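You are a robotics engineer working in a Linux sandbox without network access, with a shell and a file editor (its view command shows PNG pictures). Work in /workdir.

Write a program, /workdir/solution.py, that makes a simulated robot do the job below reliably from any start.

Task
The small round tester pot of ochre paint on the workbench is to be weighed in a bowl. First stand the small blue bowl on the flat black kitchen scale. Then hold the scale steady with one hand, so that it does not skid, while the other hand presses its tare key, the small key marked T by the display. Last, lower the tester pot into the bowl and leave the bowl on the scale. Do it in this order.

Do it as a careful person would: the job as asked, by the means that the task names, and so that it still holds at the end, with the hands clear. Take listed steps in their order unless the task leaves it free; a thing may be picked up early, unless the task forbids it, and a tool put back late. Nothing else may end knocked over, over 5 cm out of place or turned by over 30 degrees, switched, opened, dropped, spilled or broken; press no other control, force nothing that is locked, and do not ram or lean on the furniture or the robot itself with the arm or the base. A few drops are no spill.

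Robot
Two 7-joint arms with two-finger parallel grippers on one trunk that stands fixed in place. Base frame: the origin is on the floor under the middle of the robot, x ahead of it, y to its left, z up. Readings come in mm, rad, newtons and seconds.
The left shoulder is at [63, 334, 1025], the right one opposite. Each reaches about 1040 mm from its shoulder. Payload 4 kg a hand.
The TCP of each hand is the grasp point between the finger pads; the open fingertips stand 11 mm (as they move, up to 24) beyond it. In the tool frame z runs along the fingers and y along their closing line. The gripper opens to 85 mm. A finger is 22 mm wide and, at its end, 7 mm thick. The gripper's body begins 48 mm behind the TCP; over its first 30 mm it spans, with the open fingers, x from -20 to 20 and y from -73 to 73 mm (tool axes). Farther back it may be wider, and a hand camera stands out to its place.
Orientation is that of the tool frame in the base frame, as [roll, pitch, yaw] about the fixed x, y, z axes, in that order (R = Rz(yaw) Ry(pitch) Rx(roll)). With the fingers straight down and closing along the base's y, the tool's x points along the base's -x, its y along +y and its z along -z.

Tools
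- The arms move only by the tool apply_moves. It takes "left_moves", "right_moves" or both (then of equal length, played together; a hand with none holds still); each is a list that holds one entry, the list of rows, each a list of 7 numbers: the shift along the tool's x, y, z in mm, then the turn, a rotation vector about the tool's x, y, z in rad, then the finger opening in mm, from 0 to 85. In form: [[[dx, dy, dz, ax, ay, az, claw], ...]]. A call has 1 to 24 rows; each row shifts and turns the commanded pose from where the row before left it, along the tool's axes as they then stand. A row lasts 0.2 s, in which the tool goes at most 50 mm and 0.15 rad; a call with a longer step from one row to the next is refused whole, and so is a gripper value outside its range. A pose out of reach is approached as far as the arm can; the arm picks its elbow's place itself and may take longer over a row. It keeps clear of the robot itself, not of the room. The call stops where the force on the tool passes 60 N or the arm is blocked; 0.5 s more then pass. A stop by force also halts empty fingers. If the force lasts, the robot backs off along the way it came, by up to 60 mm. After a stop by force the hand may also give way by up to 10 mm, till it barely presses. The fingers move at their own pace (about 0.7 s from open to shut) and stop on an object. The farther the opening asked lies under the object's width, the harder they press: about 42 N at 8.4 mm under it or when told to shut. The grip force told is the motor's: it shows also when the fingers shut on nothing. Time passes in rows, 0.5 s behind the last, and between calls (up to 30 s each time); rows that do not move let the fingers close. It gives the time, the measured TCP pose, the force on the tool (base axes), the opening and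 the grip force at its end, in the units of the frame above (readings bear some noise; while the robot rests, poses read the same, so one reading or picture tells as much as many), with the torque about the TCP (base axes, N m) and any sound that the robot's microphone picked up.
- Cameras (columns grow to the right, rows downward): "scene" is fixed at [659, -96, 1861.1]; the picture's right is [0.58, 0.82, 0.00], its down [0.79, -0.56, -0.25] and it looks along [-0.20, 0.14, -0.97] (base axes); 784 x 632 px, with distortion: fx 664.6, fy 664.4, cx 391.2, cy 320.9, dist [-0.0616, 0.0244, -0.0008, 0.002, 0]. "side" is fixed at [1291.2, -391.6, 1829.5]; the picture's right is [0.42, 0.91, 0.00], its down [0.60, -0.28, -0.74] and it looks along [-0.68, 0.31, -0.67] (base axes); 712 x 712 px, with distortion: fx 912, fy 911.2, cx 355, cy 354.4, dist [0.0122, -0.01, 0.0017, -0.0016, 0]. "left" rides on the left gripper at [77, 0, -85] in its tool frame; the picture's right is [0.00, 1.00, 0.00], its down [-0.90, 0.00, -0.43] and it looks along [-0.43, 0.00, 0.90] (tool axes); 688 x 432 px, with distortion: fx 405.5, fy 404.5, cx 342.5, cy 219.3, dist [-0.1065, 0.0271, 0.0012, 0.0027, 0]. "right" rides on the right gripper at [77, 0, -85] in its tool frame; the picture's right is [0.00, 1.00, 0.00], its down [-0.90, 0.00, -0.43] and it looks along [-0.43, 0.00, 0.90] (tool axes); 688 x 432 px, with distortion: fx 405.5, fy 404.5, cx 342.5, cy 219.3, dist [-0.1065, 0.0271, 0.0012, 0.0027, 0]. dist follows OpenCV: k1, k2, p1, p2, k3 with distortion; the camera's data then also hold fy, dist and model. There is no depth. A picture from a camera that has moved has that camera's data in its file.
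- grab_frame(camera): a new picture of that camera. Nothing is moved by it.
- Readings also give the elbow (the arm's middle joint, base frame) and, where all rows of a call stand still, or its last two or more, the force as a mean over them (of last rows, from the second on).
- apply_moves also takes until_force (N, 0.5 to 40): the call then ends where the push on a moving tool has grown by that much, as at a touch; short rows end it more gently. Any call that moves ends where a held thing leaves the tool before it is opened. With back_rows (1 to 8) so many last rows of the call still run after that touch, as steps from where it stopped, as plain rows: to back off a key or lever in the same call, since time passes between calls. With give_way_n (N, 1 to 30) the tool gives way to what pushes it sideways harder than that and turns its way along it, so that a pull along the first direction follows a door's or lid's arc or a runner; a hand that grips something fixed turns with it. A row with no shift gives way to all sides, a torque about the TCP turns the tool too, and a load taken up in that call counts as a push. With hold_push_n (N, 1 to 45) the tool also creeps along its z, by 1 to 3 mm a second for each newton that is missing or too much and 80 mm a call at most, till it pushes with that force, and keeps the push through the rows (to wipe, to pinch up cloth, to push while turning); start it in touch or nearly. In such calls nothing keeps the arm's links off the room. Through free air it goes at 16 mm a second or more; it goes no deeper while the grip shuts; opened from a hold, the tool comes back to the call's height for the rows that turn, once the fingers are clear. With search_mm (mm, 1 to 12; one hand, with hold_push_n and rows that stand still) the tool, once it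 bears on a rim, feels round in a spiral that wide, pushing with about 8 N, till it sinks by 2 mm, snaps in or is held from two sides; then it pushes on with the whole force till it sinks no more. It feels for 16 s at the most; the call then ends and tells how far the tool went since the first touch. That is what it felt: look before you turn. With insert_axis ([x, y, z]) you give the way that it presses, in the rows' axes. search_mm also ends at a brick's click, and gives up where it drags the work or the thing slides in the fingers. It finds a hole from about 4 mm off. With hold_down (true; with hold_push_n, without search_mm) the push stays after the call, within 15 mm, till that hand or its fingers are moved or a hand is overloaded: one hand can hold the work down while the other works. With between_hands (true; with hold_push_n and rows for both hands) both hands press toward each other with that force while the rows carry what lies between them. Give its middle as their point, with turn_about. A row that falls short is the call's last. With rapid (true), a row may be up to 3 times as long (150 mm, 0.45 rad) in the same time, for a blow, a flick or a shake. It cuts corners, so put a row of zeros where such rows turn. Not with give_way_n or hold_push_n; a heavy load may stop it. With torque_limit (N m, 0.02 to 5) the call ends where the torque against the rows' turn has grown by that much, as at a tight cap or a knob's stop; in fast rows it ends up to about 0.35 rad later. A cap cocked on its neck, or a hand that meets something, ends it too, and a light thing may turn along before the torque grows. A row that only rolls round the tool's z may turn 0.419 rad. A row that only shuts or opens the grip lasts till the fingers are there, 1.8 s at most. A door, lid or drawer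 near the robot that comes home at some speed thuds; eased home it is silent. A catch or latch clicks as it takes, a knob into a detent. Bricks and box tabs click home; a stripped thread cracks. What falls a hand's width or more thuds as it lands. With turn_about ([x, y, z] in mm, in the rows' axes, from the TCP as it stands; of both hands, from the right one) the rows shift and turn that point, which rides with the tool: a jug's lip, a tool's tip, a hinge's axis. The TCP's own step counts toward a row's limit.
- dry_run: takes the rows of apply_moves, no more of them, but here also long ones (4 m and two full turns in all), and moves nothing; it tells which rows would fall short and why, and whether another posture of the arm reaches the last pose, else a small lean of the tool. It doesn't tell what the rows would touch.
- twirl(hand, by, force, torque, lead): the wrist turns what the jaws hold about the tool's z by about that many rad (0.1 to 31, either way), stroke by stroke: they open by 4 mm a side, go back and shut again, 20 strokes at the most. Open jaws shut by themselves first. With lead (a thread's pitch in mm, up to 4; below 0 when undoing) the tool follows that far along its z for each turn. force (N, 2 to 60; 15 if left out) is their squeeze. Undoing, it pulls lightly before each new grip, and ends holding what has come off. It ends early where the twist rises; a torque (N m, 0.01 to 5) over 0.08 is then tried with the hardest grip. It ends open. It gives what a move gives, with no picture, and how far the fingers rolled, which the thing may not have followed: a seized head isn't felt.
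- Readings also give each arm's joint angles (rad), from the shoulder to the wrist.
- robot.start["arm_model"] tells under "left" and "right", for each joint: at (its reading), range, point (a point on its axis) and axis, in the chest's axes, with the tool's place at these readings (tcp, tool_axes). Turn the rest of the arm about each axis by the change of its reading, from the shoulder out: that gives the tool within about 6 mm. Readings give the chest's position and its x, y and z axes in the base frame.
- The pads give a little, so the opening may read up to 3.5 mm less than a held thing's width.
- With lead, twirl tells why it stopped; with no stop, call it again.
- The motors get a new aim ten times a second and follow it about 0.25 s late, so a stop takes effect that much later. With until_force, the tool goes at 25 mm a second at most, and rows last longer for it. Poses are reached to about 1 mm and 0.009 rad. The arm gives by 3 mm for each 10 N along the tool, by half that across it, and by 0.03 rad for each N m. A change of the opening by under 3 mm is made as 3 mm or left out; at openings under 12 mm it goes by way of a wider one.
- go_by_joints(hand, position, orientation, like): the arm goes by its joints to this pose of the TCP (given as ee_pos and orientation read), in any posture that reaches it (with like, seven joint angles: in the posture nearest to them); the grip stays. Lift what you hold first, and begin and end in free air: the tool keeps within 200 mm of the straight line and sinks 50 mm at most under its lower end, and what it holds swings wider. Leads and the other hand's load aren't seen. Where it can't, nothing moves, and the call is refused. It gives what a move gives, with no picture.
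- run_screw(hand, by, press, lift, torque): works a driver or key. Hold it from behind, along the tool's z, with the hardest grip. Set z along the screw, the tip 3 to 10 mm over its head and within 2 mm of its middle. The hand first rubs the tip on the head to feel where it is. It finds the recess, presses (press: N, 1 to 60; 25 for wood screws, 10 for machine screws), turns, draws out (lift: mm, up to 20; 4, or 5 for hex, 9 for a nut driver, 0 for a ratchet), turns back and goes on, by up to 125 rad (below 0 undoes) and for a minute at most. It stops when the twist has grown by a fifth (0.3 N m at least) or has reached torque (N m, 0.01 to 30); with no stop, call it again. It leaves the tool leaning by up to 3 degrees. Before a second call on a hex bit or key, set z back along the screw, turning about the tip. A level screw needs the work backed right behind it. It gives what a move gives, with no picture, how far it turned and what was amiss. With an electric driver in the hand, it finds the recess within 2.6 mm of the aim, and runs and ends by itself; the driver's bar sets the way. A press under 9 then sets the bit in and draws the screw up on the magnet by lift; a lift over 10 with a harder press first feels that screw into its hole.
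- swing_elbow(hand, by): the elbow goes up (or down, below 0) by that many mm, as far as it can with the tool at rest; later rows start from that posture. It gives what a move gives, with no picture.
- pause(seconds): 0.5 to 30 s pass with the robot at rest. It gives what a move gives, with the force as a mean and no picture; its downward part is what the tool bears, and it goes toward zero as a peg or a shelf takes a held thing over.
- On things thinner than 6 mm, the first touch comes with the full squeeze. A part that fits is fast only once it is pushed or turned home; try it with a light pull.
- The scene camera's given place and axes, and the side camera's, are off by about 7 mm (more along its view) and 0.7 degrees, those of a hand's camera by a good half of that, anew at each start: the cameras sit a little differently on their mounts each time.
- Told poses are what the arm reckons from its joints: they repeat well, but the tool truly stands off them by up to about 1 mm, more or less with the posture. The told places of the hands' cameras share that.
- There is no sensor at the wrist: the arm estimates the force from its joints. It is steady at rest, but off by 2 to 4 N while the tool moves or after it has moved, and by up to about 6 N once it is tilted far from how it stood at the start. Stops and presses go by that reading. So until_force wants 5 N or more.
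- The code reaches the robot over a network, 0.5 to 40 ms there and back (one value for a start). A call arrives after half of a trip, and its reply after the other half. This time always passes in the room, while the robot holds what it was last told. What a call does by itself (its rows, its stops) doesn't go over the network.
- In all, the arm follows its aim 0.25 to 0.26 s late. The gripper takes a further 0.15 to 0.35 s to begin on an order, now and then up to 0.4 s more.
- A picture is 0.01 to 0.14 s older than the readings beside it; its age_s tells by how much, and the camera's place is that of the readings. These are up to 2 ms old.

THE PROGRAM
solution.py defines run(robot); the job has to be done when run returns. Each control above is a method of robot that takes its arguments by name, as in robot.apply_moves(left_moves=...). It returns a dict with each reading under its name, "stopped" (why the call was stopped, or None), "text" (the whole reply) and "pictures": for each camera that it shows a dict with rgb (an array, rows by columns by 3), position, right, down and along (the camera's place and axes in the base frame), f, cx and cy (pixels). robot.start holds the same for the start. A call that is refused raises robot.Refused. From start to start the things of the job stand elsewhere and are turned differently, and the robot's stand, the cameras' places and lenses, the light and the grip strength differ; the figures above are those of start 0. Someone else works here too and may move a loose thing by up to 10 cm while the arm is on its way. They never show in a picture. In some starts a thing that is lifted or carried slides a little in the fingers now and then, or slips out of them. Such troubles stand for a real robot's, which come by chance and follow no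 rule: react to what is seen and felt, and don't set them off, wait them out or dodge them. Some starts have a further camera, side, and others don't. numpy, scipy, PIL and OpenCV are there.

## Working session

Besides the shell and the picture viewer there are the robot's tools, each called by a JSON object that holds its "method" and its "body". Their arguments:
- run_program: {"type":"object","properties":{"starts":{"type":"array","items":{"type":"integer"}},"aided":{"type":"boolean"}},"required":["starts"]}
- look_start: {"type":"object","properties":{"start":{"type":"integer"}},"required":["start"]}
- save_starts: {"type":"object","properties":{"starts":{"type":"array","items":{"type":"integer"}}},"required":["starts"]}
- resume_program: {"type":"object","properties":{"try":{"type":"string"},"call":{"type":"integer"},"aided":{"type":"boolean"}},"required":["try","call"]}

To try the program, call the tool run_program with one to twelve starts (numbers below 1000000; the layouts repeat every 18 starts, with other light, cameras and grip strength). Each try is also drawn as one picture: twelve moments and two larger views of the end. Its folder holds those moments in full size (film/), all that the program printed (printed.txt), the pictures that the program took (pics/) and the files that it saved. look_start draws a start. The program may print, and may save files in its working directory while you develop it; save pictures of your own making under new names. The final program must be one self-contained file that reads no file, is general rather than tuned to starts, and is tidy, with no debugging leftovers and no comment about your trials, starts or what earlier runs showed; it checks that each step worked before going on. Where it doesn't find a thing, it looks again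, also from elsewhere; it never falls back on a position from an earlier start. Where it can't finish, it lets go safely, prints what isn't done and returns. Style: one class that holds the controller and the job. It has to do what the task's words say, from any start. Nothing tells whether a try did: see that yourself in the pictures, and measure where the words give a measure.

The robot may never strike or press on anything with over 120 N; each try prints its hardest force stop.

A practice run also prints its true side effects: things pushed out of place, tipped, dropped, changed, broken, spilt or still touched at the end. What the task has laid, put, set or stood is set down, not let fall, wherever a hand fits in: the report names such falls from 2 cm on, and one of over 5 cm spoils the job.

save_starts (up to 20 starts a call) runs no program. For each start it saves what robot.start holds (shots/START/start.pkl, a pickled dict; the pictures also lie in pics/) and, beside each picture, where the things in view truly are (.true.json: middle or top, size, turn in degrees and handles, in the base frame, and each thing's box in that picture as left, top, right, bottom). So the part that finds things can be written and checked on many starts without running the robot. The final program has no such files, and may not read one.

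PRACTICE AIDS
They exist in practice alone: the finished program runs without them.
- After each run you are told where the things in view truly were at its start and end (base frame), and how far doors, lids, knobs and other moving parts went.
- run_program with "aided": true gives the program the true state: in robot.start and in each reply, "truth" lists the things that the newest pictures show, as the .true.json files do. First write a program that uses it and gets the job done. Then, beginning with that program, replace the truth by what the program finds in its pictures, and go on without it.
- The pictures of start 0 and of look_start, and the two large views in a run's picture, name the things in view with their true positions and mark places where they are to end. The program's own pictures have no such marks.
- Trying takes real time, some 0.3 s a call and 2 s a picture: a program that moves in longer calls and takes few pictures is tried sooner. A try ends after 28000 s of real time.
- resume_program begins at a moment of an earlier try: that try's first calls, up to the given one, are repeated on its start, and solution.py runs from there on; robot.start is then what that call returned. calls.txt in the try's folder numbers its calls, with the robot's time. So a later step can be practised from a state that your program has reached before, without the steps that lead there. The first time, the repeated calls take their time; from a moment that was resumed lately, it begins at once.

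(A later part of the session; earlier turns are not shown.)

{"method": "run_program", "body": {"starts": [1,2,3,4,5,6,7,8,9,10,11,12], "aided": true}}

```text
start 1: the program ran to its end; ended at 100 s after 78 calls; force stops 0; side effects: small bowl was let fall 4 cm into its place; picture: runs/006_start1/film.png
truly, at the start (base frame, mm): small bowl middle [476.0, -402.0, 902.0], turned -97.0 degrees; kitchen scale pan top [566.0, -63.0, 898.0], turned -103.0 degrees; kitchen scale middle [548.0, -59.0, 889.0], turned -103.0 degrees; kitchen scale tare button middle [452.0, -93.0, 899.0], slid to -0.0 (shut 0.0, open 2.0); tester pot middle [620.0, 230.0, 907.0], turned 90.0 degrees; tin lid middle [620.0, 230.0, 937.0], turned 90.0 degrees
truly, at the end (base frame, mm): small bowl middle [476.0, -346.0, 902.0], turned -94.0 degrees; kitchen scale pan top [566.0, -63.0, 898.0], turned -103.0 degrees; kitchen scale middle [548.0, -59.0, 889.0], turned -103.0 degrees; kitchen scale tare button middle [452.0, -93.0, 899.0], slid to -0.0 (shut 0.0, open 2.0); tester pot middle [524.0, -171.0, 907.0], turned 85.0 degrees; tin lid middle [524.0, -171.0, 937.0], turned 85.0 degrees; painted skirting piece middle [800.0, 250.0, 891.0], turned 86.0 degrees; batten frame middle [820.0, 600.0, 900.0], turned 90.0 degrees; filled board middle [820.0, -420.0, 890.0], turned 93.0 degrees
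truly, parts that move: kitchen scale tare button slides from 0 (shut) to 2 (open) mm: -0 at the start, -0 to -0 on the way, -0 at the end; heat gun switch slides from 0 (shut) to 14 (open) mm: 0 at the start, 0 to 0 on the way, 0 at the end
l', [476.0, -346.0, 902.0], -94.0, 0), ('kitchen scal', [548.0, -59.0, 889.0], -103.0, 0), ('tester pot', [620.0, 230.0, 907.0], 90.0, 0)] TCP [474.9, 25.0, 922.2] [411.8, -352.0, 987.5] w 0.0 0.0
key_near t 39.6 [('small bowl', [476.0, -346.0, 902.0], -94.0, 0), ('kitchen scal', [548.0, -59.0, 889.0], -103.0, 0), ('tester pot', [620.0, 230.0, 907.0], 90.0, 0)] TCP [474.9, 25.0, 922.2] [410.6, -351.7, 986.7] w 0.0 0.0
F [0.6, -1.6, -0.3] [-0.3, 0.0, 10.5] -0.0
press t 69.6 [('small bowl', [476.0, -346.0, 902.0], -94.0, 0), ('kitchen scal', [548.0, -59.0, 889.0], -103.0, 0), ('tester pot', [620.0, 230.0, 907.0], 90.0, 0)] TCP [474.9, 25.0, 922.2] [398.6, -285.0, 953.1] w 0.0 0.0
key_after t 72.0 [('small bowl', [476.0, -346.0, 902.0], -94.0, 0), ('kitchen scal', [548.0, -59.0, 889.0], -103.0, 0), ('tester pot', [620.0, 230.0, 907.0], 90.0, 0)] TCP [474.9, 25.0, 922.2] [398.0, -282.7, 953.3] w 0.0 0.0
pot t 77.3 [('small bowl', [476.0, -346.0, 902.0], -94.0, 0), ('kitchen scal', [548.0, -59.0, 889.0], -103.0, 0), ('tester pot', [620.0, 230.0, 907.0], 90.0, 0)] TCP [620.4, 229.7, 1030.9] [401.0, -291.6, 960.7] w 84.8 85.2
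pot_pre t 78.3 [('small bowl', [476.0, -346.0, 902.0], -94.0, 0), ('kitchen scal', [548.0, -59.0, 889.0], -103.0, 0), ('tester pot', [620.0, 230.0, 907.0], 90.0, 0)] TCP [620.3, 230.1, 969.3] [401.0, -291.6, 960.6] w 84.8 85.2
pot_up t 83.2 [('small bowl', [476.0, -346.0, 902.0], -94.0, 0), ('kitchen scal', [548.0, -59.0, 889.0], -103.0, 0), ('tester pot', [619.0, 230.0, 937.0], 90.0, 0)] TCP [620.0, 229.6, 955.1] [401.0, -291.6, 960.7] w 56.0 85.2
pot_mid t 90.9 [('small bowl', [476.0, -346.0, 902.0], -94.0, 0), ('kitchen scal', [548.0, -59.0, 889.0], -103.0, 0), ('tester pot', [519.0, -175.0, 937.0], 90.0, 0)] TCP [519.7, -175.8, 955.2] [401.0, -291.6, 960.7] w 56.0 85.2
pot_over t 91.7 [('small bowl', [476.0, -346.0, 902.0], -94.0, 0), ('kitchen scal', [548.0, -59.0, 889.0], -103.0, 0), ('tester pot', [519.0, -175.0, 938.0], 90.0, 0)] TCP [519.7, -175.8, 955.7] [401.0, -291.6, 960.6] w 56.0 85.2
end t 95.2 [('small bowl', [476.0, -346.0, 902.0], -94.0, 0), ('kitchen scal', [548.0, -59.0, 889.0], -103.0, 0), ('tester pot', [524.0, -171.0, 907.0], 85.0, 0)] TCP [519.7, -175.8, 955.5] [401.0, -291.6, 960.7] w 72.4 85.2
end t 100.0 [('small bowl', [476.0, -346.0, 902.0], -94.0, 0), ('kitchen scal', [548.0, -59.0, 889.0], -103.0, 0), ('tester pot', [524.0, -171.0, 907.0], 85.0, 0)] TCP [470.1, 418.9, 1089.3] [401.0, -291.6, 960.6] w 85.2 85.2

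start 2: the program ran to its end; ended at 17 s after 21 calls; force stops 0; side effects: none; picture: runs/006_start2/film.png
truly, at the start (base frame, mm): small bowl middle [622.0, -519.0, 902.0], turned -3.0 degrees; kitchen scale pan top [568.0, -100.0, 898.0], turned 75.0 degrees; kitchen scale middle [585.0, -105.0, 889.0], turned 75.0 degrees; kitchen scale tare button middle [682.0, -74.0, 899.0], slid to -0.0 (shut 0.0, open 2.0); tester pot middle [620.0, 180.0, 907.0], turned 90.0 degrees; tin lid middle [620.0, 180.0, 937.0], turned 90.0 degrees
truly, at the end (base frame, mm): small bowl middle [622.0, -519.0, 902.0], turned -3.0 degrees; kitchen scale pan top [568.0, -100.0, 898.0], turned 75.0 degrees; kitchen scale middle [585.0, -105.0, 889.0], turned 75.0 degrees; kitchen scale tare button middle [682.0, -74.0, 899.0], slid to -0.0 (shut 0.0, open 2.0); tester pot middle [620.0, 180.0, 907.0], turned 90.0 degrees; tin lid middle [620.0, 180.0, 937.0], turned 90.0 degrees; filled board middle [820.0, -470.0, 890.0], turned 93.0 degrees; batten frame left screw middle [820.0, 470.0, 934.0], turned to -0.0 degrees (shut 0.0, open 1440.0); batten frame middle [820.0, 550.0, 900.0], turned 90.0 degrees; batten frame right screw middle [820.0, 630.0, 934.0], turned to -0.0 degrees (shut 0.0, open 1440.0); painted skirting piece middle [800.0, 200.0, 891.0], turned 86.0 degrees
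truly, parts that move: kitchen scale tare button slides from 0 (shut) to 2 (open) mm: -0 at the start, -0 to -0 on the way, -0 at the end; batten frame left screw turns from 0 (shut) to 1440 (open) degrees: -0 at the start, -0 to -0 on the way, -0 at the end; batten frame left screw shank slides from 0 (shut) to 12 (open) mm: 0 at the start, 0 to 0 on the way, 0 at the end; batten frame right screw turns from 0 (shut) to 1440 (open) degrees: -0 at the start, -0 to -0 on the way, -0 at the end
start t 0.0 [('small bowl', [622.0, -519.0, 902.0], -3.0, 0), ('kitchen scal', [585.0, -105.0, 889.0], 75.0, 0), ('tester pot', [620.0, 180.0, 907.0], 90.0, 0)] TCP [458.7, 37.5, 1204.6] [216.1, -638.1, 1188.8] w 85.2 85.2
rest t 3.0 [('small bowl', [622.0, -519.0, 902.0], -3.0, 0), ('kitchen scal', [585.0, -105.0, 889.0], 75.0, 0), ('tester pot', [620.0, 180.0, 907.0], 90.0, 0)] TCP [470.6, 420.5, 1089.8] [216.2, -638.1, 1188.7] w 85.2 85.2
rest t 6.5 [('small bowl', [622.0, -519.0, 902.0], -3.0, 0), ('kitchen scal', [585.0, -105.0, 889.0], 75.0, 0), ('tester pot', [620.0, 180.0, 907.0], 90.0, 0)] TCP [470.7, 419.6, 1090.4] [424.9, -458.7, 1107.5] w 85.2 85.2
scale t 7.3 [('small bowl', [622.0, -519.0, 902.0], -3.0, 0), ('kitchen scal', [585.0, -105.0, 889.0], 75.0, 0), ('tester pot', [620.0, 180.0, 907.0], 90.0, 0)] TCP [470.8, 419.9, 1090.3] [424.9, -456.1, 1106.4] w 85.2 85.2
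bowl t 8.1 [('small bowl', [622.0, -519.0, 902.0], -3.0, 0), ('kitchen scal', [585.0, -105.0, 889.0], 75.0, 0), ('tester pot', [620.0, 180.0, 907.0], 90.0, 0)] TCP [470.8, 419.9, 1090.3] [427.0, -457.0, 1104.5] w 85.2 85.2
bowl_pre t 9.5 [('small bowl', [622.0, -519.0, 902.0], -3.0, 0), ('kitchen scal', [585.0, -105.0, 889.0], 75.0, 0), ('tester pot', [620.0, 180.0, 907.0], 90.0, 0)] TCP [470.8, 419.9, 1090.3] [449.2, -470.8, 1077.2] w 85.2 40.0
bowl_at t 13.7 [('small bowl', [622.0, -519.0, 902.0], -3.0, 0), ('kitchen scal', [585.0, -105.0, 889.0], 75.0, 0), ('tester pot', [620.0, 180.0, 907.0], 90.0, 0)] TCP [470.8, 419.8, 1090.4] [480.0, -486.7, 1025.2] w 85.2 40.0
bowl_up t 15.8 [('small bowl', [622.0, -519.0, 902.0], -3.0, 0), ('kitchen scal', [585.0, -105.0, 889.0], 75.0, 0), ('tester pot', [620.0, 180.0, 907.0], 90.0, 0)] TCP [470.8, 419.9, 1090.3] [482.8, -488.5, 1022.0] w 85.2 0.0
bowl_mid t 16.5 [('small bowl', [622.0, -519.0, 902.0], -3.0, 0), ('kitchen scal', [585.0, -105.0, 889.0], 75.0, 0), ('tester pot', [620.0, 180.0, 907.0], 90.0, 0)] TCP [470.8, 419.8, 1090.3] [482.3, -480.0, 1019.2] w 85.2 0.0
bowl_over t 17.4 [('small bowl', [622.0, -519.0, 902.0], -3.0, 0), ('kitchen scal', [585.0, -105.0, 889.0], 75.0, 0), ('tester pot', [620.0, 180.0, 907.0], 90.0, 0)] TCP [470.8, 419.9, 1090.3] [481.9, -470.5, 1017.2] w 85.2 0.0
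lost t 17.4 [('small bowl', [622.0, -519.0, 902.0], -3.0, 0), ('kitchen scal', [585.0, -105.0, 889.0], 75.0, 0), ('tester pot', [620.0, 180.0, 907.0], 90.0, 0)] TCP [470.8, 419.9, 1090.3] [481.9, -470.5, 1017.2] w 85.2 0.0

start 3: the program ran to its end; ended at 85 s after 62 calls; force stops 0; side effects: none; picture: runs/006_start3/film.png
truly, at the start (base frame, mm): small bowl middle [643.0, -396.0, 902.0], turned -12.0 degrees; kitchen scale pan top [591.0, -67.0, 898.0], turned -38.0 degrees; kitchen scale middle [580.0, -81.0, 889.0], turned -38.0 degrees; kitchen scale tare button middle [570.0, -182.0, 899.0], slid to -0.0 (shut 0.0, open 2.0); tester pot middle [670.0, 180.0, 907.0], turned 90.0 degrees; tin lid middle [670.0, 180.0, 937.0], turned 90.0 degrees
truly, at the end (base frame, mm): small bowl middle [594.0, -68.0, 920.0], turned -13.0 degrees; kitchen scale middle [580.0, -81.0, 889.0], turned -38.0 degrees; kitchen scale tare button middle [570.0, -182.0, 899.0], slid to -0.0 (shut 0.0, open 2.0); tester pot middle [595.0, -69.0, 930.0], turned 90.0 degrees; tin lid middle [595.0, -69.0, 960.0], turned 90.0 degrees; batten frame left screw middle [870.0, 470.0, 934.0], turned to -0.0 degrees (shut 0.0, open 1440.0)
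truly, parts that move: kitchen scale tare button slides from 0 (shut) to 2 (open) mm: -0 at the start, -0 to 1.4 on the way, -0 at the end; batten frame left screw turns from 0 (shut) to 1440 (open) degrees: -0 at the start, -0 to -0 on the way, -0 at the end; heat gun switch slides from 0 (shut) to 14 (open) mm: 0 at the start, 0 to 0 on the way, 0 at the end
180.0, 907.0], 90.0, 0)] TCP [604.8, 38.9, 921.6] [569.4, -181.5, 934.5] w 0.0 0.0
   >> ['heard: click', "stopped in row 20 (right hand): the force on the tool changed by as much as was asked; the commanded pose now lies on the row's line, as far along as the tool got"]
F [0.4, -2.7, 3.4] [1.0, 1.6, 9.9] 1.4
press t 52.4 [('small bowl', [594.0, -68.0, 920.0], -13.0, 0), ('kitchen scal', [580.0, -81.0, 889.0], -38.0, 0), ('tester pot', [670.0, 180.0, 907.0], 90.0, 0)] TCP [604.8, 38.9, 921.6] [569.4, -182.1, 922.6] w 0.0 0.0
key_after t 55.0 [('small bowl', [594.0, -68.0, 920.0], -13.0, 0), ('kitchen scal', [580.0, -81.0, 889.0], -38.0, 0), ('tester pot', [670.0, 180.0, 907.0], 90.0, 0)] TCP [604.8, 38.9, 921.6] [570.6, -182.1, 999.1] w 0.0 0.0
pot t 62.9 [('small bowl', [594.0, -68.0, 920.0], -13.0, 0), ('kitchen scal', [580.0, -81.0, 889.0], -38.0, 0), ('tester pot', [670.0, 180.0, 907.0], 90.0, 0)] TCP [669.4, 180.4, 1030.8] [469.7, -418.5, 1089.9] w 84.7 85.1
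pot_pre t 63.8 [('small bowl', [594.0, -68.0, 920.0], -13.0, 0), ('kitchen scal', [580.0, -81.0, 889.0], -38.0, 0), ('tester pot', [670.0, 180.0, 907.0], 90.0, 0)] TCP [668.9, 179.1, 970.2] [469.5, -418.6, 1089.9] w 84.7 85.1
pot_up t 69.0 [('small bowl', [594.0, -68.0, 920.0], -13.0, 0), ('kitchen scal', [580.0, -81.0, 889.0], -38.0, 0), ('tester pot', [670.0, 180.0, 938.0], 90.0, 0)] TCP [670.4, 180.2, 955.8] [469.6, -418.6, 1089.9] w 56.1 85.1
pot_mid t 72.4 [('small bowl', [594.0, -68.0, 920.0], -13.0, 0), ('kitchen scal', [580.0, -81.0, 889.0], -38.0, 0), ('tester pot', [628.0, 43.0, 985.0], 90.0, 0)] TCP [628.1, 43.2, 1002.6] [469.6, -418.6, 1089.9] w 56.1 85.1
pot_over t 74.2 [('small bowl', [594.0, -68.0, 920.0], -13.0, 0), ('kitchen scal', [580.0, -81.0, 889.0], -38.0, 0), ('tester pot', [594.0, -69.0, 984.0], 90.0, 0)] TCP [594.5, -68.5, 1001.7] [469.6, -418.6, 1089.9] w 56.1 85.1
   >> ["stopped in row 16 (left hand): the force on the tool changed by as much as was asked; the commanded pose now lies on the row's line, as far along as the tool got"]
end t 80.4 [('small bowl', [594.0, -68.0, 920.0], -13.0, 0), ('kitchen scal', [580.0, -81.0, 889.0], -38.0, 0), ('tester pot', [595.0, -69.0, 930.0], 90.0, 0)] TCP [593.9, -68.3, 1029.7] [469.5, -418.5, 1090.0] w 72.4 85.1
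end t 85.0 [('small bowl', [594.0, -68.0, 920.0], -13.0, 0), ('kitchen scal', [580.0, -81.0, 889.0], -38.0, 0), ('tester pot', [595.0, -69.0, 930.0], 90.0, 0)] TCP [471.3, 420.4, 1091.3] [469.6, -418.4, 1090.0] w 85.1 85.1

start 4: the program ran to its end; ended at 85 s after 62 calls; force stops 0; side effects: none; picture: runs/006_start4/film.png
truly, at the start (base frame, mm): small bowl middle [615.0, -212.0, 902.0], turned 113.0 degrees; kitchen scale pan top [584.0, 27.0, 898.0], turned 89.0 degrees; kitchen scale middle [602.0, 27.0, 889.0], turned 89.0 degrees; kitchen scale tare button middle [689.0, 81.0, 899.0], slid to -0.0 (shut 0.0, open 2.0); tester pot middle [720.0, 230.0, 907.0], turned 90.0 degrees
truly, at the end (base frame, mm): small bowl middle [583.0, 28.0, 920.0], turned 115.0 degrees; kitchen scale pan top [584.0, 27.0, 898.0], turned 89.0 degrees; kitchen scale middle [602.0, 27.0, 889.0], turned 89.0 degrees; kitchen scale tare button middle [689.0, 81.0, 899.0], slid to -0.0 (shut 0.0, open 2.0); tester pot middle [583.0, 27.0, 930.0], turned 90.0 degrees; tin lid middle [583.0, 27.0, 960.0], turned 90.0 degrees
truly, parts that move: kitchen scale tare button slides from 0 (shut) to 2 (open) mm: -0 at the start, -0 to 2 on the way, -0 at the end
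TCP [689.6, 81.4, 1001.1] [491.9, -26.1, 922.1] w 0.0 0.0
key_near t 46.4 [('small bowl', [583.0, 28.0, 920.0], 115.0, 0), ('kitchen scal', [602.0, 27.0, 889.0], 89.0, 0), ('tester pot', [720.0, 230.0, 907.0], 90.0, 0)] TCP [688.6, 81.4, 934.6] [491.9, -26.1, 922.1] w 0.0 0.0
   >> ['heard: click']
F [-0.2, 1.4, 10.4] [-1.2, -0.4, 10.0] 2.0
press t 50.9 [('small bowl', [583.0, 28.0, 920.0], 115.0, 0), ('kitchen scal', [602.0, 27.0, 889.0], 89.0, 0), ('tester pot', [720.0, 230.0, 907.0], 90.0, 0)] TCP [688.5, 81.5, 921.4] [491.9, -26.1, 922.1] w 0.0 0.0
key_after t 53.6 [('small bowl', [583.0, 28.0, 920.0], 115.0, 0), ('kitchen scal', [602.0, 27.0, 889.0], 89.0, 0), ('tester pot', [720.0, 230.0, 907.0], 90.0, 0)] TCP [689.4, 80.5, 993.3] [491.9, -26.1, 922.1] w 0.0 0.0
pot t 63.4 [('small bowl', [583.0, 28.0, 920.0], 115.0, 0), ('kitchen scal', [602.0, 27.0, 889.0], 89.0, 0), ('tester pot', [720.0, 230.0, 907.0], 90.0, 0)] TCP [718.6, 230.8, 1029.3] [471.4, -419.8, 1090.9] w 85.3 85.3
pot_pre t 64.5 [('small bowl', [583.0, 28.0, 920.0], 115.0, 0), ('kitchen scal', [602.0, 27.0, 889.0], 89.0, 0), ('tester pot', [720.0, 230.0, 907.0], 90.0, 0)] TCP [720.2, 229.6, 970.5] [471.4, -419.8, 1090.9] w 85.3 85.3
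pot_up t 70.4 [('small bowl', [583.0, 28.0, 920.0], 115.0, 0), ('kitchen scal', [602.0, 27.0, 889.0], 89.0, 0), ('tester pot', [720.0, 230.0, 937.0], 90.0, 0)] TCP [719.5, 229.7, 953.7] [471.3, -419.9, 1090.9] w 56.0 85.3
pot_mid t 73.6 [('small bowl', [583.0, 28.0, 920.0], 115.0, 0), ('kitchen scal', [602.0, 27.0, 889.0], 89.0, 0), ('tester pot', [646.0, 123.0, 984.0], 90.0, 0)] TCP [646.5, 123.4, 1001.4] [471.4, -419.9, 1090.9] w 56.0 85.3
pot_over t 75.3 [('small bowl', [583.0, 28.0, 920.0], 115.0, 0), ('kitchen scal', [602.0, 27.0, 889.0], 89.0, 0), ('tester pot', [584.0, 27.0, 986.0], 90.0, 1)] TCP [583.6, 27.8, 1002.7] [471.4, -419.8, 1090.9] w 56.0 85.3
   >> ["stopped in row 16 (left hand): the force on the tool changed by as much as was asked; the commanded pose now lies on the row's line, as far along as the tool got"]
end t 81.9 [('small bowl', [583.0, 28.0, 920.0], 115.0, 0), ('kitchen scal', [602.0, 27.0, 889.0], 89.0, 0), ('tester pot', [583.0, 27.0, 930.0], 90.0, 0)] TCP [582.8, 28.3, 1080.2] [471.3, -419.9, 1090.9] w 72.0 85.3
end t 84.8 [('small bowl', [583.0, 28.0, 920.0], 115.0, 0), ('kitchen scal', [602.0, 27.0, 889.0], 89.0, 0), ('tester pot', [583.0, 27.0, 930.0], 90.0, 0)] TCP [469.4, 419.5, 1091.0] [471.4, -419.6, 1090.8] w 85.3 85.3

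start 5: the program ran to its end; ended at 82 s after 62 calls; force stops 0; side effects: none; picture: runs/006_start5/film.png
truly, at the start (base frame, mm): small bowl middle [517.0, -338.0, 902.0], turned -114.0 degrees; kitchen scale pan top [544.0, 17.0, 898.0], turned 92.0 degrees; kitchen scale middle [562.0, 18.0, 889.0], turned 92.0 degrees; kitchen scale tare button middle [646.0, 76.0, 899.0], slid to -0.0 (shut 0.0, open 2.0); tester pot middle [620.0, 280.0, 907.0], turned 90.0 degrees; tin lid middle [620.0, 280.0, 937.0], turned 90.0 degrees
truly, at the end (base frame, mm): small bowl middle [545.0, 17.0, 920.0], turned -115.0 degrees; kitchen scale middle [562.0, 18.0, 889.0], turned 92.0 degrees; kitchen scale tare button middle [646.0, 76.0, 899.0], slid to -0.0 (shut 0.0, open 2.0); tester pot middle [546.0, 17.0, 930.0], turned 94.0 degrees; painted skirting piece middle [800.0, 300.0, 891.0], turned 86.0 degrees; filled board middle [820.0, -370.0, 890.0], turned 93.0 degrees; tin lid middle [546.0, 17.0, 960.0], turned 94.0 degrees
truly, parts that move: kitchen scale tare button slides from 0 (shut) to 2 (open) mm: -0 at the start, -0 to 2 on the way, -0 at the end; heat gun switch slides from 0 (shut) to 14 (open) mm: 0 at the start, 0 to 0 on the way, 0 at the end
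, 75.6, 1000.2] [455.2, -40.3, 921.8] w 0.0 0.0
key_near t 46.2 [('small bowl', [545.0, 17.0, 920.0], -115.0, 0), ('kitchen scal', [562.0, 18.0, 889.0], 92.0, 0), ('tester pot', [620.0, 280.0, 907.0], 90.0, 0)] TCP [646.2, 75.5, 934.4] [455.2, -40.3, 921.8] w 0.0 0.0
   >> ['heard: click']
F [-1.8, 2.3, 10.3] [-1.8, -1.9, 10.2] 2.0
press t 50.8 [('small bowl', [545.0, 17.0, 920.0], -115.0, 0), ('kitchen scal', [562.0, 18.0, 889.0], 92.0, 0), ('tester pot', [620.0, 280.0, 907.0], 90.0, 0)] TCP [645.8, 75.4, 922.0] [455.2, -40.3, 921.8] w 0.0 0.0
key_after t 53.4 [('small bowl', [545.0, 17.0, 920.0], -115.0, 0), ('kitchen scal', [562.0, 18.0, 889.0], 92.0, 0), ('tester pot', [620.0, 280.0, 907.0], 90.0, 0)] TCP [646.4, 76.2, 992.6] [455.2, -40.3, 921.8] w 0.0 0.0
pot t 60.7 [('small bowl', [545.0, 17.0, 920.0], -115.0, 0), ('kitchen scal', [562.0, 18.0, 889.0], 92.0, 0), ('tester pot', [620.0, 280.0, 907.0], 90.0, 0)] TCP [620.3, 280.0, 1030.0] [470.0, -420.2, 1090.2] w 84.6 85.0
pot_pre t 61.7 [('small bowl', [545.0, 17.0, 920.0], -115.0, 0), ('kitchen scal', [562.0, 18.0, 889.0], 92.0, 0), ('tester pot', [620.0, 280.0, 907.0], 90.0, 0)] TCP [619.9, 280.7, 969.7] [470.0, -420.2, 1090.2] w 84.6 85.0
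pot_up t 66.7 [('small bowl', [545.0, 17.0, 920.0], -115.0, 0), ('kitchen scal', [562.0, 18.0, 889.0], 92.0, 0), ('tester pot', [620.0, 280.0, 938.0], 90.0, 0)] TCP [620.0, 279.6, 955.0] [470.0, -420.1, 1090.2] w 56.2 85.0
pot_mid t 70.4 [('small bowl', [545.0, 17.0, 920.0], -115.0, 0), ('kitchen scal', [562.0, 18.0, 889.0], 92.0, 0), ('tester pot', [576.0, 128.0, 987.0], 90.0, 0)] TCP [576.4, 127.8, 1003.3] [470.0, -420.2, 1090.2] w 56.2 85.0
pot_over t 72.2 [('small bowl', [545.0, 17.0, 920.0], -115.0, 0), ('kitchen scal', [562.0, 18.0, 889.0], 92.0, 0), ('tester pot', [545.0, 17.0, 982.0], 94.0, 0)] TCP [545.3, 16.7, 1001.3] [470.1, -420.1, 1090.2] w 55.8 85.0
   >> ["stopped in row 16 (left hand): the force on the tool changed by as much as was asked; the commanded pose now lies on the row's line, as far along as the tool got"]
end t 78.9 [('small bowl', [545.0, 17.0, 920.0], -115.0, 0), ('kitchen scal', [562.0, 18.0, 889.0], 92.0, 0), ('tester pot', [546.0, 17.0, 930.0], 94.0, 0)] TCP [544.5, 17.3, 1080.1] [470.1, -420.2, 1090.2] w 72.2 85.0
end t 81.7 [('small bowl', [545.0, 17.0, 920.0], -115.0, 0), ('kitchen scal', [562.0, 18.0, 889.0], 92.0, 0), ('tester pot', [546.0, 17.0, 930.0], 94.0, 0)] TCP [470.9, 420.4, 1090.8] [470.0, -420.2, 1090.1] w 85.0 85.0

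start 6: the program ran to its end; ended at 80 s after 62 calls; force stops 0; side effects: none; picture: runs/006_start6/film.png
truly, at the start (base frame, mm): small bowl middle [489.0, -297.0, 902.0], turned 131.0 degrees; kitchen scale pan top [494.0, 14.0, 898.0], turned 2.0 degrees; kitchen scale middle [495.0, -4.0, 889.0], turned 2.0 degrees; kitchen scale tare button middle [553.0, -88.0, 899.0], slid to -0.0 (shut 0.0, open 2.0); tester pot middle [620.0, 180.0, 907.0], turned 90.0 degrees; tin lid middle [620.0, 180.0, 937.0], turned 90.0 degrees
truly, at the end (base frame, mm): small bowl middle [490.0, -31.0, 920.0], turned 132.0 degrees; kitchen scale pan top [494.0, 14.0, 898.0], turned 2.0 degrees; kitchen scale middle [495.0, -4.0, 889.0], turned 2.0 degrees; kitchen scale tare button middle [553.0, -88.0, 899.0], slid to -0.0 (shut 0.0, open 2.0); tester pot middle [490.0, -31.0, 930.0], turned 90.0 degrees; batten frame left screw middle [820.0, 470.0, 934.0], turned to -0.0 degrees (shut 0.0, open 1440.0); filled board middle [820.0, -470.0, 890.0], turned 93.0 degrees; tin lid middle [490.0, -31.0, 960.0], turned 90.0 degrees; batten frame middle [820.0, 550.0, 900.0], turned 90.0 degrees; batten frame right screw middle [820.0, 630.0, 934.0], turned to -0.0 degrees (shut 0.0, open 1440.0); painted skirting piece middle [800.0, 200.0, 891.0], turned 86.0 degrees
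truly, parts that move: kitchen scale tare button slides from 0 (shut) to 2 (open) mm: -0 at the start, -0 to 1.3 on the way, -0 at the end; batten frame left screw turns from 0 (shut) to 1440 (open) degrees: -0 at the start, -0 to -0 on the way, -0 at the end; batten frame right screw turns from 0 (shut) to 1440 (open) degrees: -0 at the start, -0 to -0 on the way, -0 at the end; heat gun switch slides from 0 (shut) to 14 (open) mm: 0 at the start, 0 to 0 on the way, 0 at the end
), ('tester pot', [620.0, 180.0, 907.0], 90.0, 0)] TCP [436.5, 102.7, 921.7] [553.5, -87.6, 935.2] w 0.0 0.0
   >> ['heard: click', "stopped in row 20 (right hand): the force on the tool changed by as much as was asked; the commanded pose now lies on the row's line, as far along as the tool got"]
F [2.6, 0.0, 2.1] [-3.3, 1.6, 11.3] 1.3
press t 48.5 [('small bowl', [490.0, -31.0, 920.0], 132.0, 0), ('kitchen scal', [495.0, -4.0, 889.0], 2.0, 0), ('tester pot', [620.0, 180.0, 907.0], 90.0, 0)] TCP [436.5, 102.7, 921.7] [553.5, -87.0, 923.2] w 0.0 0.0
key_after t 51.8 [('small bowl', [490.0, -31.0, 920.0], 132.0, 0), ('kitchen scal', [495.0, -4.0, 889.0], 2.0, 0), ('tester pot', [620.0, 180.0, 907.0], 90.0, 0)] TCP [436.5, 102.7, 921.7] [553.2, -88.1, 998.1] w 0.0 0.0
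pot t 59.0 [('small bowl', [490.0, -31.0, 920.0], 132.0, 0), ('kitchen scal', [495.0, -4.0, 889.0], 2.0, 0), ('tester pot', [620.0, 180.0, 907.0], 90.0, 0)] TCP [620.8, 179.8, 1029.2] [469.1, -420.1, 1088.5] w 85.2 85.2
pot_pre t 60.0 [('small bowl', [490.0, -31.0, 920.0], 132.0, 0), ('kitchen scal', [495.0, -4.0, 889.0], 2.0, 0), ('tester pot', [620.0, 180.0, 907.0], 90.0, 0)] TCP [619.7, 179.6, 970.3] [469.1, -420.1, 1088.5] w 85.2 85.2
pot_up t 65.0 [('small bowl', [490.0, -31.0, 920.0], 132.0, 0), ('kitchen scal', [495.0, -4.0, 889.0], 2.0, 0), ('tester pot', [621.0, 180.0, 937.0], 90.0, 1)] TCP [620.5, 179.5, 955.3] [469.2, -420.0, 1088.5] w 56.0 85.2
pot_mid t 68.5 [('small bowl', [490.0, -31.0, 920.0], 132.0, 0), ('kitchen scal', [495.0, -4.0, 889.0], 2.0, 0), ('tester pot', [550.0, 68.0, 985.0], 90.0, 0)] TCP [550.1, 67.6, 1002.3] [469.2, -420.0, 1088.5] w 56.0 85.2
pot_over t 70.2 [('small bowl', [490.0, -31.0, 920.0], 132.0, 0), ('kitchen scal', [495.0, -4.0, 889.0], 2.0, 0), ('tester pot', [491.0, -31.0, 983.0], 90.0, 0)] TCP [491.2, -31.3, 1001.1] [469.2, -420.0, 1088.5] w 56.0 85.2
   >> ["stopped in row 16 (left hand): the force on the tool changed by as much as was asked; the commanded pose now lies on the row's line, as far along as the tool got"]
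end t 76.8 [('small bowl', [490.0, -31.0, 920.0], 132.0, 0), ('kitchen scal', [495.0, -4.0, 889.0], 2.0, 0), ('tester pot', [490.0, -31.0, 930.0], 90.0, 0)] TCP [489.3, -31.5, 1080.6] [469.2, -420.1, 1088.5] w 72.5 85.2
end t 80.0 [('small bowl', [490.0, -31.0, 920.0], 132.0, 0), ('kitchen scal', [495.0, -4.0, 889.0], 2.0, 0), ('tester pot', [490.0, -31.0, 930.0], 90.0, 0)] TCP [468.6, 420.3, 1090.3] [469.2, -420.0, 1088.5] w 85.2 85.2

start 7: the program ran to its end; ended at 19 s after 21 calls; force stops 0; side effects: none; picture: runs/006_start7/film.png
truly, at the start (base frame, mm): small bowl middle [598.0, -367.0, 902.0], turned -104.0 degrees; kitchen scale pan top [570.0, -40.0, 898.0], turned -144.0 degrees; kitchen scale middle [559.0, -26.0, 889.0], turned -144.0 degrees; kitchen scale tare button middle [464.0, 11.0, 899.0], slid to -0.0 (shut 0.0, open 2.0); tester pot middle [620.0, 230.0, 907.0], turned 90.0 degrees; tin lid middle [620.0, 230.0, 937.0], turned 90.0 degrees; painted skirting piece middle [800.0, 250.0, 891.0], turned 86.0 degrees
truly, at the end (base frame, mm): small bowl middle [598.0, -367.0, 902.0], turned -104.0 degrees; kitchen scale pan top [570.0, -40.0, 898.0], turned -144.0 degrees; kitchen scale middle [559.0, -26.0, 889.0], turned -144.0 degrees; kitchen scale tare button middle [464.0, 11.0, 899.0], slid to -0.0 (shut 0.0, open 2.0); tester pot middle [620.0, 230.0, 907.0], turned 90.0 degrees; tin lid middle [620.0, 230.0, 937.0], turned 90.0 degrees; batten frame left screw middle [820.0, 520.0, 934.0], turned to -0.0 degrees (shut 0.0, open 1440.0); filled board middle [820.0, -420.0, 890.0], turned 93.0 degrees; painted skirting piece middle [800.0, 250.0, 891.0], turned 86.0 degrees; batten frame middle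 [820.0, 600.0, 900.0], turned 90.0 degrees
truly, parts that move: kitchen scale tare button slides from 0 (shut) to 2 (open) mm: -0 at the start, -0 to -0 on the way, -0 at the end; batten frame left screw turns from 0 (shut) to 1440 (open) degrees: -0 at the start, -0 to -0 on the way, -0 at the end
.0 [('small bowl', [598.0, -367.0, 902.0], -104.0, 0), ('kitchen scal', [559.0, -26.0, 889.0], -144.0, 0), ('tester pot', [620.0, 230.0, 907.0], 90.0, 0)] TCP [450.6, 93.4, 1115.4] [249.0, -618.6, 1143.9] w 85.2 85.2
rest t 3.0 [('small bowl', [598.0, -367.0, 902.0], -104.0, 0), ('kitchen scal', [559.0, -26.0, 889.0], -144.0, 0), ('tester pot', [620.0, 230.0, 907.0], 90.0, 0)] TCP [469.2, 420.4, 1089.9] [249.0, -618.6, 1143.9] w 85.2 85.2
rest t 8.6 [('small bowl', [598.0, -367.0, 902.0], -104.0, 0), ('kitchen scal', [559.0, -26.0, 889.0], -144.0, 0), ('tester pot', [620.0, 230.0, 907.0], 90.0, 0)] TCP [469.4, 420.2, 1090.5] [430.2, -455.8, 1099.4] w 85.2 85.2
scale t 9.3 [('small bowl', [598.0, -367.0, 902.0], -104.0, 0), ('kitchen scal', [559.0, -26.0, 889.0], -144.0, 0), ('tester pot', [620.0, 230.0, 907.0], 90.0, 0)] TCP [469.7, 419.9, 1090.2] [429.9, -452.7, 1098.3] w 85.2 85.2
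bowl t 10.1 [('small bowl', [598.0, -367.0, 902.0], -104.0, 0), ('kitchen scal', [559.0, -26.0, 889.0], -144.0, 0), ('tester pot', [620.0, 230.0, 907.0], 90.0, 0)] TCP [469.7, 419.9, 1090.3] [432.0, -452.9, 1096.5] w 85.2 85.2
bowl_pre t 11.6 [('small bowl', [598.0, -367.0, 902.0], -104.0, 0), ('kitchen scal', [559.0, -26.0, 889.0], -144.0, 0), ('tester pot', [620.0, 230.0, 907.0], 90.0, 0)] TCP [469.7, 419.9, 1090.3] [435.9, -447.4, 1087.6] w 85.2 40.0
bowl_at t 15.1 [('small bowl', [598.0, -367.0, 902.0], -104.0, 0), ('kitchen scal', [559.0, -26.0, 889.0], -144.0, 0), ('tester pot', [620.0, 230.0, 907.0], 90.0, 0)] TCP [469.7, 419.9, 1090.3] [451.9, -428.5, 1044.2] w 85.2 40.0
bowl_up t 17.3 [('small bowl', [598.0, -367.0, 902.0], -104.0, 0), ('kitchen scal', [559.0, -26.0, 889.0], -144.0, 0), ('tester pot', [620.0, 230.0, 907.0], 90.0, 0)] TCP [469.7, 419.9, 1090.3] [452.7, -427.5, 1042.2] w 85.2 0.0
bowl_mid t 18.1 [('small bowl', [598.0, -367.0, 902.0], -104.0, 0), ('kitchen scal', [559.0, -26.0, 889.0], -144.0, 0), ('tester pot', [620.0, 230.0, 907.0], 90.0, 0)] TCP [469.7, 420.0, 1090.3] [453.1, -423.2, 1040.2] w 85.2 0.0
bowl_over t 18.8 [('small bowl', [598.0, -367.0, 902.0], -104.0, 0), ('kitchen scal', [559.0, -26.0, 889.0], -144.0, 0), ('tester pot', [620.0, 230.0, 907.0], 90.0, 0)] TCP [469.7, 419.9, 1090.3] [452.4, -419.7, 1038.9] w 85.2 0.0
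lost t 18.8 [('small bowl', [598.0, -367.0, 902.0], -104.0, 0), ('kitchen scal', [559.0, -26.0, 889.0], -144.0, 0), ('tester pot', [620.0, 230.0, 907.0], 90.0, 0)] TCP [469.7, 419.9, 1090.3] [452.4, -419.7, 1038.9] w 85.2 0.0

start 8: the program ran to its end; ended at 83 s after 62 calls; force stops 0; side effects: none; picture: runs/006_start8/film.png
truly, at the start (base frame, mm): small bowl middle [531.0, -331.0, 902.0], turned -87.0 degrees; kitchen scale pan top [559.0, 0.0, 898.0], turned -45.0 degrees; kitchen scale middle [546.0, -13.0, 889.0], turned -45.0 degrees; kitchen scale tare button middle [524.0, -113.0, 899.0], slid to -0.0 (shut 0.0, open 2.0); tester pot middle [620.0, 180.0, 907.0], turned 90.0 degrees; tin lid middle [620.0, 180.0, 937.0], turned 90.0 degrees
truly, at the end (base frame, mm): small bowl middle [560.0, -1.0, 920.0], turned -89.0 degrees; kitchen scale middle [546.0, -13.0, 889.0], turned -45.0 degrees; kitchen scale tare button middle [524.0, -113.0, 899.0], slid to -0.0 (shut 0.0, open 2.0); tester pot middle [560.0, -1.0, 930.0], turned 90.0 degrees; batten frame left screw middle [820.0, 470.0, 934.0], turned to -0.0 degrees (shut 0.0, open 1440.0); filled board middle [820.0, -470.0, 890.0], turned 93.0 degrees; batten frame middle [820.0, 550.0, 900.0], turned 90.0 degrees; batten frame right screw middle [820.0, 630.0, 934.0], turned to -0.0 degrees (shut 0.0, open 1440.0); painted skirting piece middle [800.0, 200.0, 891.0], turned 86.0 degrees; tin lid middle [560.0, -1.0, 960.0], turned 90.0 degrees
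truly, parts that move: kitchen scale tare button slides from 0 (shut) to 2 (open) mm: -0 at the start, -0 to 1 on the way, -0 at the end; batten frame left screw turns from 0 (shut) to 1440 (open) degrees: -0 at the start, -0 to -0 on the way, -0 at the end; batten frame right screw turns from 0 (shut) to 1440 (open) degrees: -0 at the start, -0 to -0 on the way, -0 at the end; heat gun switch slides from 0 (shut) to 14 (open) mm: 0 at the start, 0 to 0 on the way, 0 at the end
620.0, 180.0, 907.0], 90.0, 0)] TCP [583.7, 104.0, 922.2] [524.1, -113.6, 935.5] w 0.0 0.0
   >> ['heard: click', "stopped in row 21 (right hand): the force on the tool changed by as much as was asked; the commanded pose now lies on the row's line, as far along as the tool got"]
F [-1.4, 0.3, 2.6] [-2.7, 2.0, 10.9] 1.0
press t 52.0 [('small bowl', [560.0, -1.0, 920.0], -89.0, 0), ('kitchen scal', [546.0, -13.0, 889.0], -45.0, 0), ('tester pot', [620.0, 180.0, 907.0], 90.0, 0)] TCP [583.7, 104.0, 922.2] [523.9, -112.9, 923.1] w 0.0 0.0
key_after t 55.2 [('small bowl', [560.0, -1.0, 920.0], -89.0, 0), ('kitchen scal', [546.0, -13.0, 889.0], -45.0, 0), ('tester pot', [620.0, 180.0, 907.0], 90.0, 0)] TCP [583.7, 104.0, 922.2] [524.1, -112.9, 997.8] w 0.0 0.0
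pot t 62.2 [('small bowl', [560.0, -1.0, 920.0], -89.0, 0), ('kitchen scal', [546.0, -13.0, 889.0], -45.0, 0), ('tester pot', [620.0, 180.0, 907.0], 90.0, 0)] TCP [620.3, 179.7, 1030.0] [468.7, -419.9, 1090.4] w 84.8 84.8
pot_pre t 63.2 [('small bowl', [560.0, -1.0, 920.0], -89.0, 0), ('kitchen scal', [546.0, -13.0, 889.0], -45.0, 0), ('tester pot', [620.0, 180.0, 907.0], 90.0, 0)] TCP [620.2, 180.2, 970.9] [468.8, -419.8, 1090.3] w 84.8 84.8
pot_up t 68.2 [('small bowl', [560.0, -1.0, 920.0], -89.0, 0), ('kitchen scal', [546.0, -13.0, 889.0], -45.0, 0), ('tester pot', [619.0, 180.0, 937.0], 90.0, 0)] TCP [619.7, 180.3, 955.2] [468.8, -419.8, 1090.4] w 56.1 84.8
pot_mid t 70.9 [('small bowl', [560.0, -1.0, 920.0], -89.0, 0), ('kitchen scal', [546.0, -13.0, 889.0], -45.0, 0), ('tester pot', [595.0, 109.0, 985.0], 90.0, 0)] TCP [596.0, 109.0, 1002.7] [468.8, -419.8, 1090.4] w 56.1 84.8
pot_over t 72.6 [('small bowl', [560.0, -1.0, 920.0], -89.0, 0), ('kitchen scal', [546.0, -13.0, 889.0], -45.0, 0), ('tester pot', [559.0, -1.0, 984.0], 90.0, 0)] TCP [559.9, -1.3, 1001.1] [468.8, -419.8, 1090.4] w 56.1 84.8
   >> ["stopped in row 16 (left hand): the force on the tool changed by as much as was asked; the commanded pose now lies on the row's line, as far along as the tool got"]
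end t 79.2 [('small bowl', [560.0, -1.0, 920.0], -89.0, 0), ('kitchen scal', [546.0, -13.0, 889.0], -45.0, 0), ('tester pot', [560.0, -1.0, 930.0], 90.0, 0)] TCP [559.3, -1.4, 1079.8] [468.8, -419.9, 1090.4] w 72.3 84.8
end t 82.7 [('small bowl', [560.0, -1.0, 920.0], -89.0, 0), ('kitchen scal', [546.0, -13.0, 889.0], -45.0, 0), ('tester pot', [560.0, -1.0, 930.0], 90.0, 0)] TCP [468.5, 419.1, 1090.8] [468.8, -419.9, 1090.4] w 85.1 84.8

start 9: the program ran to its end; ended at 20 s after 22 calls; force stops 0; side effects: none; picture: runs/006_start9/film.png
truly, at the start (base frame, mm): small bowl middle [676.0, -371.0, 902.0], turned -127.0 degrees; kitchen scale pan top [589.0, -1.0, 898.0], turned -106.0 degrees; kitchen scale middle [572.0, 4.0, 889.0], turned -106.0 degrees; kitchen scale tare button middle [474.0, -26.0, 899.0], slid to -0.0 (shut 0.0, open 2.0); tester pot middle [670.0, 230.0, 907.0], turned 90.0 degrees; tin lid middle [670.0, 230.0, 937.0], turned 90.0 degrees
truly, at the end (base frame, mm): small bowl middle [676.0, -371.0, 902.0], turned -127.0 degrees; kitchen scale pan top [589.0, -1.0, 898.0], turned -106.0 degrees; kitchen scale middle [572.0, 4.0, 889.0], turned -106.0 degrees; kitchen scale tare button middle [474.0, -26.0, 899.0], slid to -0.0 (shut 0.0, open 2.0); tester pot middle [670.0, 230.0, 907.0], turned 90.0 degrees; tin lid middle [670.0, 230.0, 937.0], turned 90.0 degrees; batten frame left screw middle [870.0, 520.0, 934.0], turned to -0.0 degrees (shut 0.0, open 1440.0); filled board middle [870.0, -420.0, 890.0], turned 93.0 degrees
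truly, parts that move: kitchen scale tare button slides from 0 (shut) to 2 (open) mm: -0 at the start, -0 to -0 on the way, -0 at the end; batten frame left screw turns from 0 (shut) to 1440 (open) degrees: -0 at the start, -0 to -0 on the way, -0 at the end
start t 0.0 [('small bowl', [676.0, -371.0, 902.0], -127.0, 0), ('kitchen scal', [572.0, 4.0, 889.0], -106.0, 0), ('tester pot', [670.0, 230.0, 907.0], 90.0, 0)] TCP [361.8, 101.9, 1155.4] [255.1, -614.8, 1146.0] w 85.2 85.2
rest t 3.8 [('small bowl', [676.0, -371.0, 902.0], -127.0, 0), ('kitchen scal', [572.0, 4.0, 889.0], -106.0, 0), ('tester pot', [670.0, 230.0, 907.0], 90.0, 0)] TCP [470.4, 419.5, 1090.3] [255.1, -614.8, 1146.0] w 85.2 85.2
rest t 9.4 [('small bowl', [676.0, -371.0, 902.0], -127.0, 0), ('kitchen scal', [572.0, 4.0, 889.0], -106.0, 0), ('tester pot', [670.0, 230.0, 907.0], 90.0, 0)] TCP [470.2, 419.6, 1090.7] [431.0, -454.2, 1098.9] w 85.2 85.2
scale t 10.1 [('small bowl', [676.0, -371.0, 902.0], -127.0, 0), ('kitchen scal', [572.0, 4.0, 889.0], -106.0, 0), ('tester pot', [670.0, 230.0, 907.0], 90.0, 0)] TCP [470.3, 419.3, 1090.5] [430.8, -452.1, 1097.9] w 85.2 85.2
bowl t 10.9 [('small bowl', [676.0, -371.0, 902.0], -127.0, 0), ('kitchen scal', [572.0, 4.0, 889.0], -106.0, 0), ('tester pot', [670.0, 230.0, 907.0], 90.0, 0)] TCP [470.2, 419.3, 1090.6] [431.8, -452.0, 1096.9] w 85.2 85.2
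bowl_pre t 12.3 [('small bowl', [676.0, -371.0, 902.0], -127.0, 0), ('kitchen scal', [572.0, 4.0, 889.0], -106.0, 0), ('tester pot', [670.0, 230.0, 907.0], 90.0, 0)] TCP [470.3, 419.3, 1090.6] [434.4, -450.5, 1093.5] w 85.2 40.5
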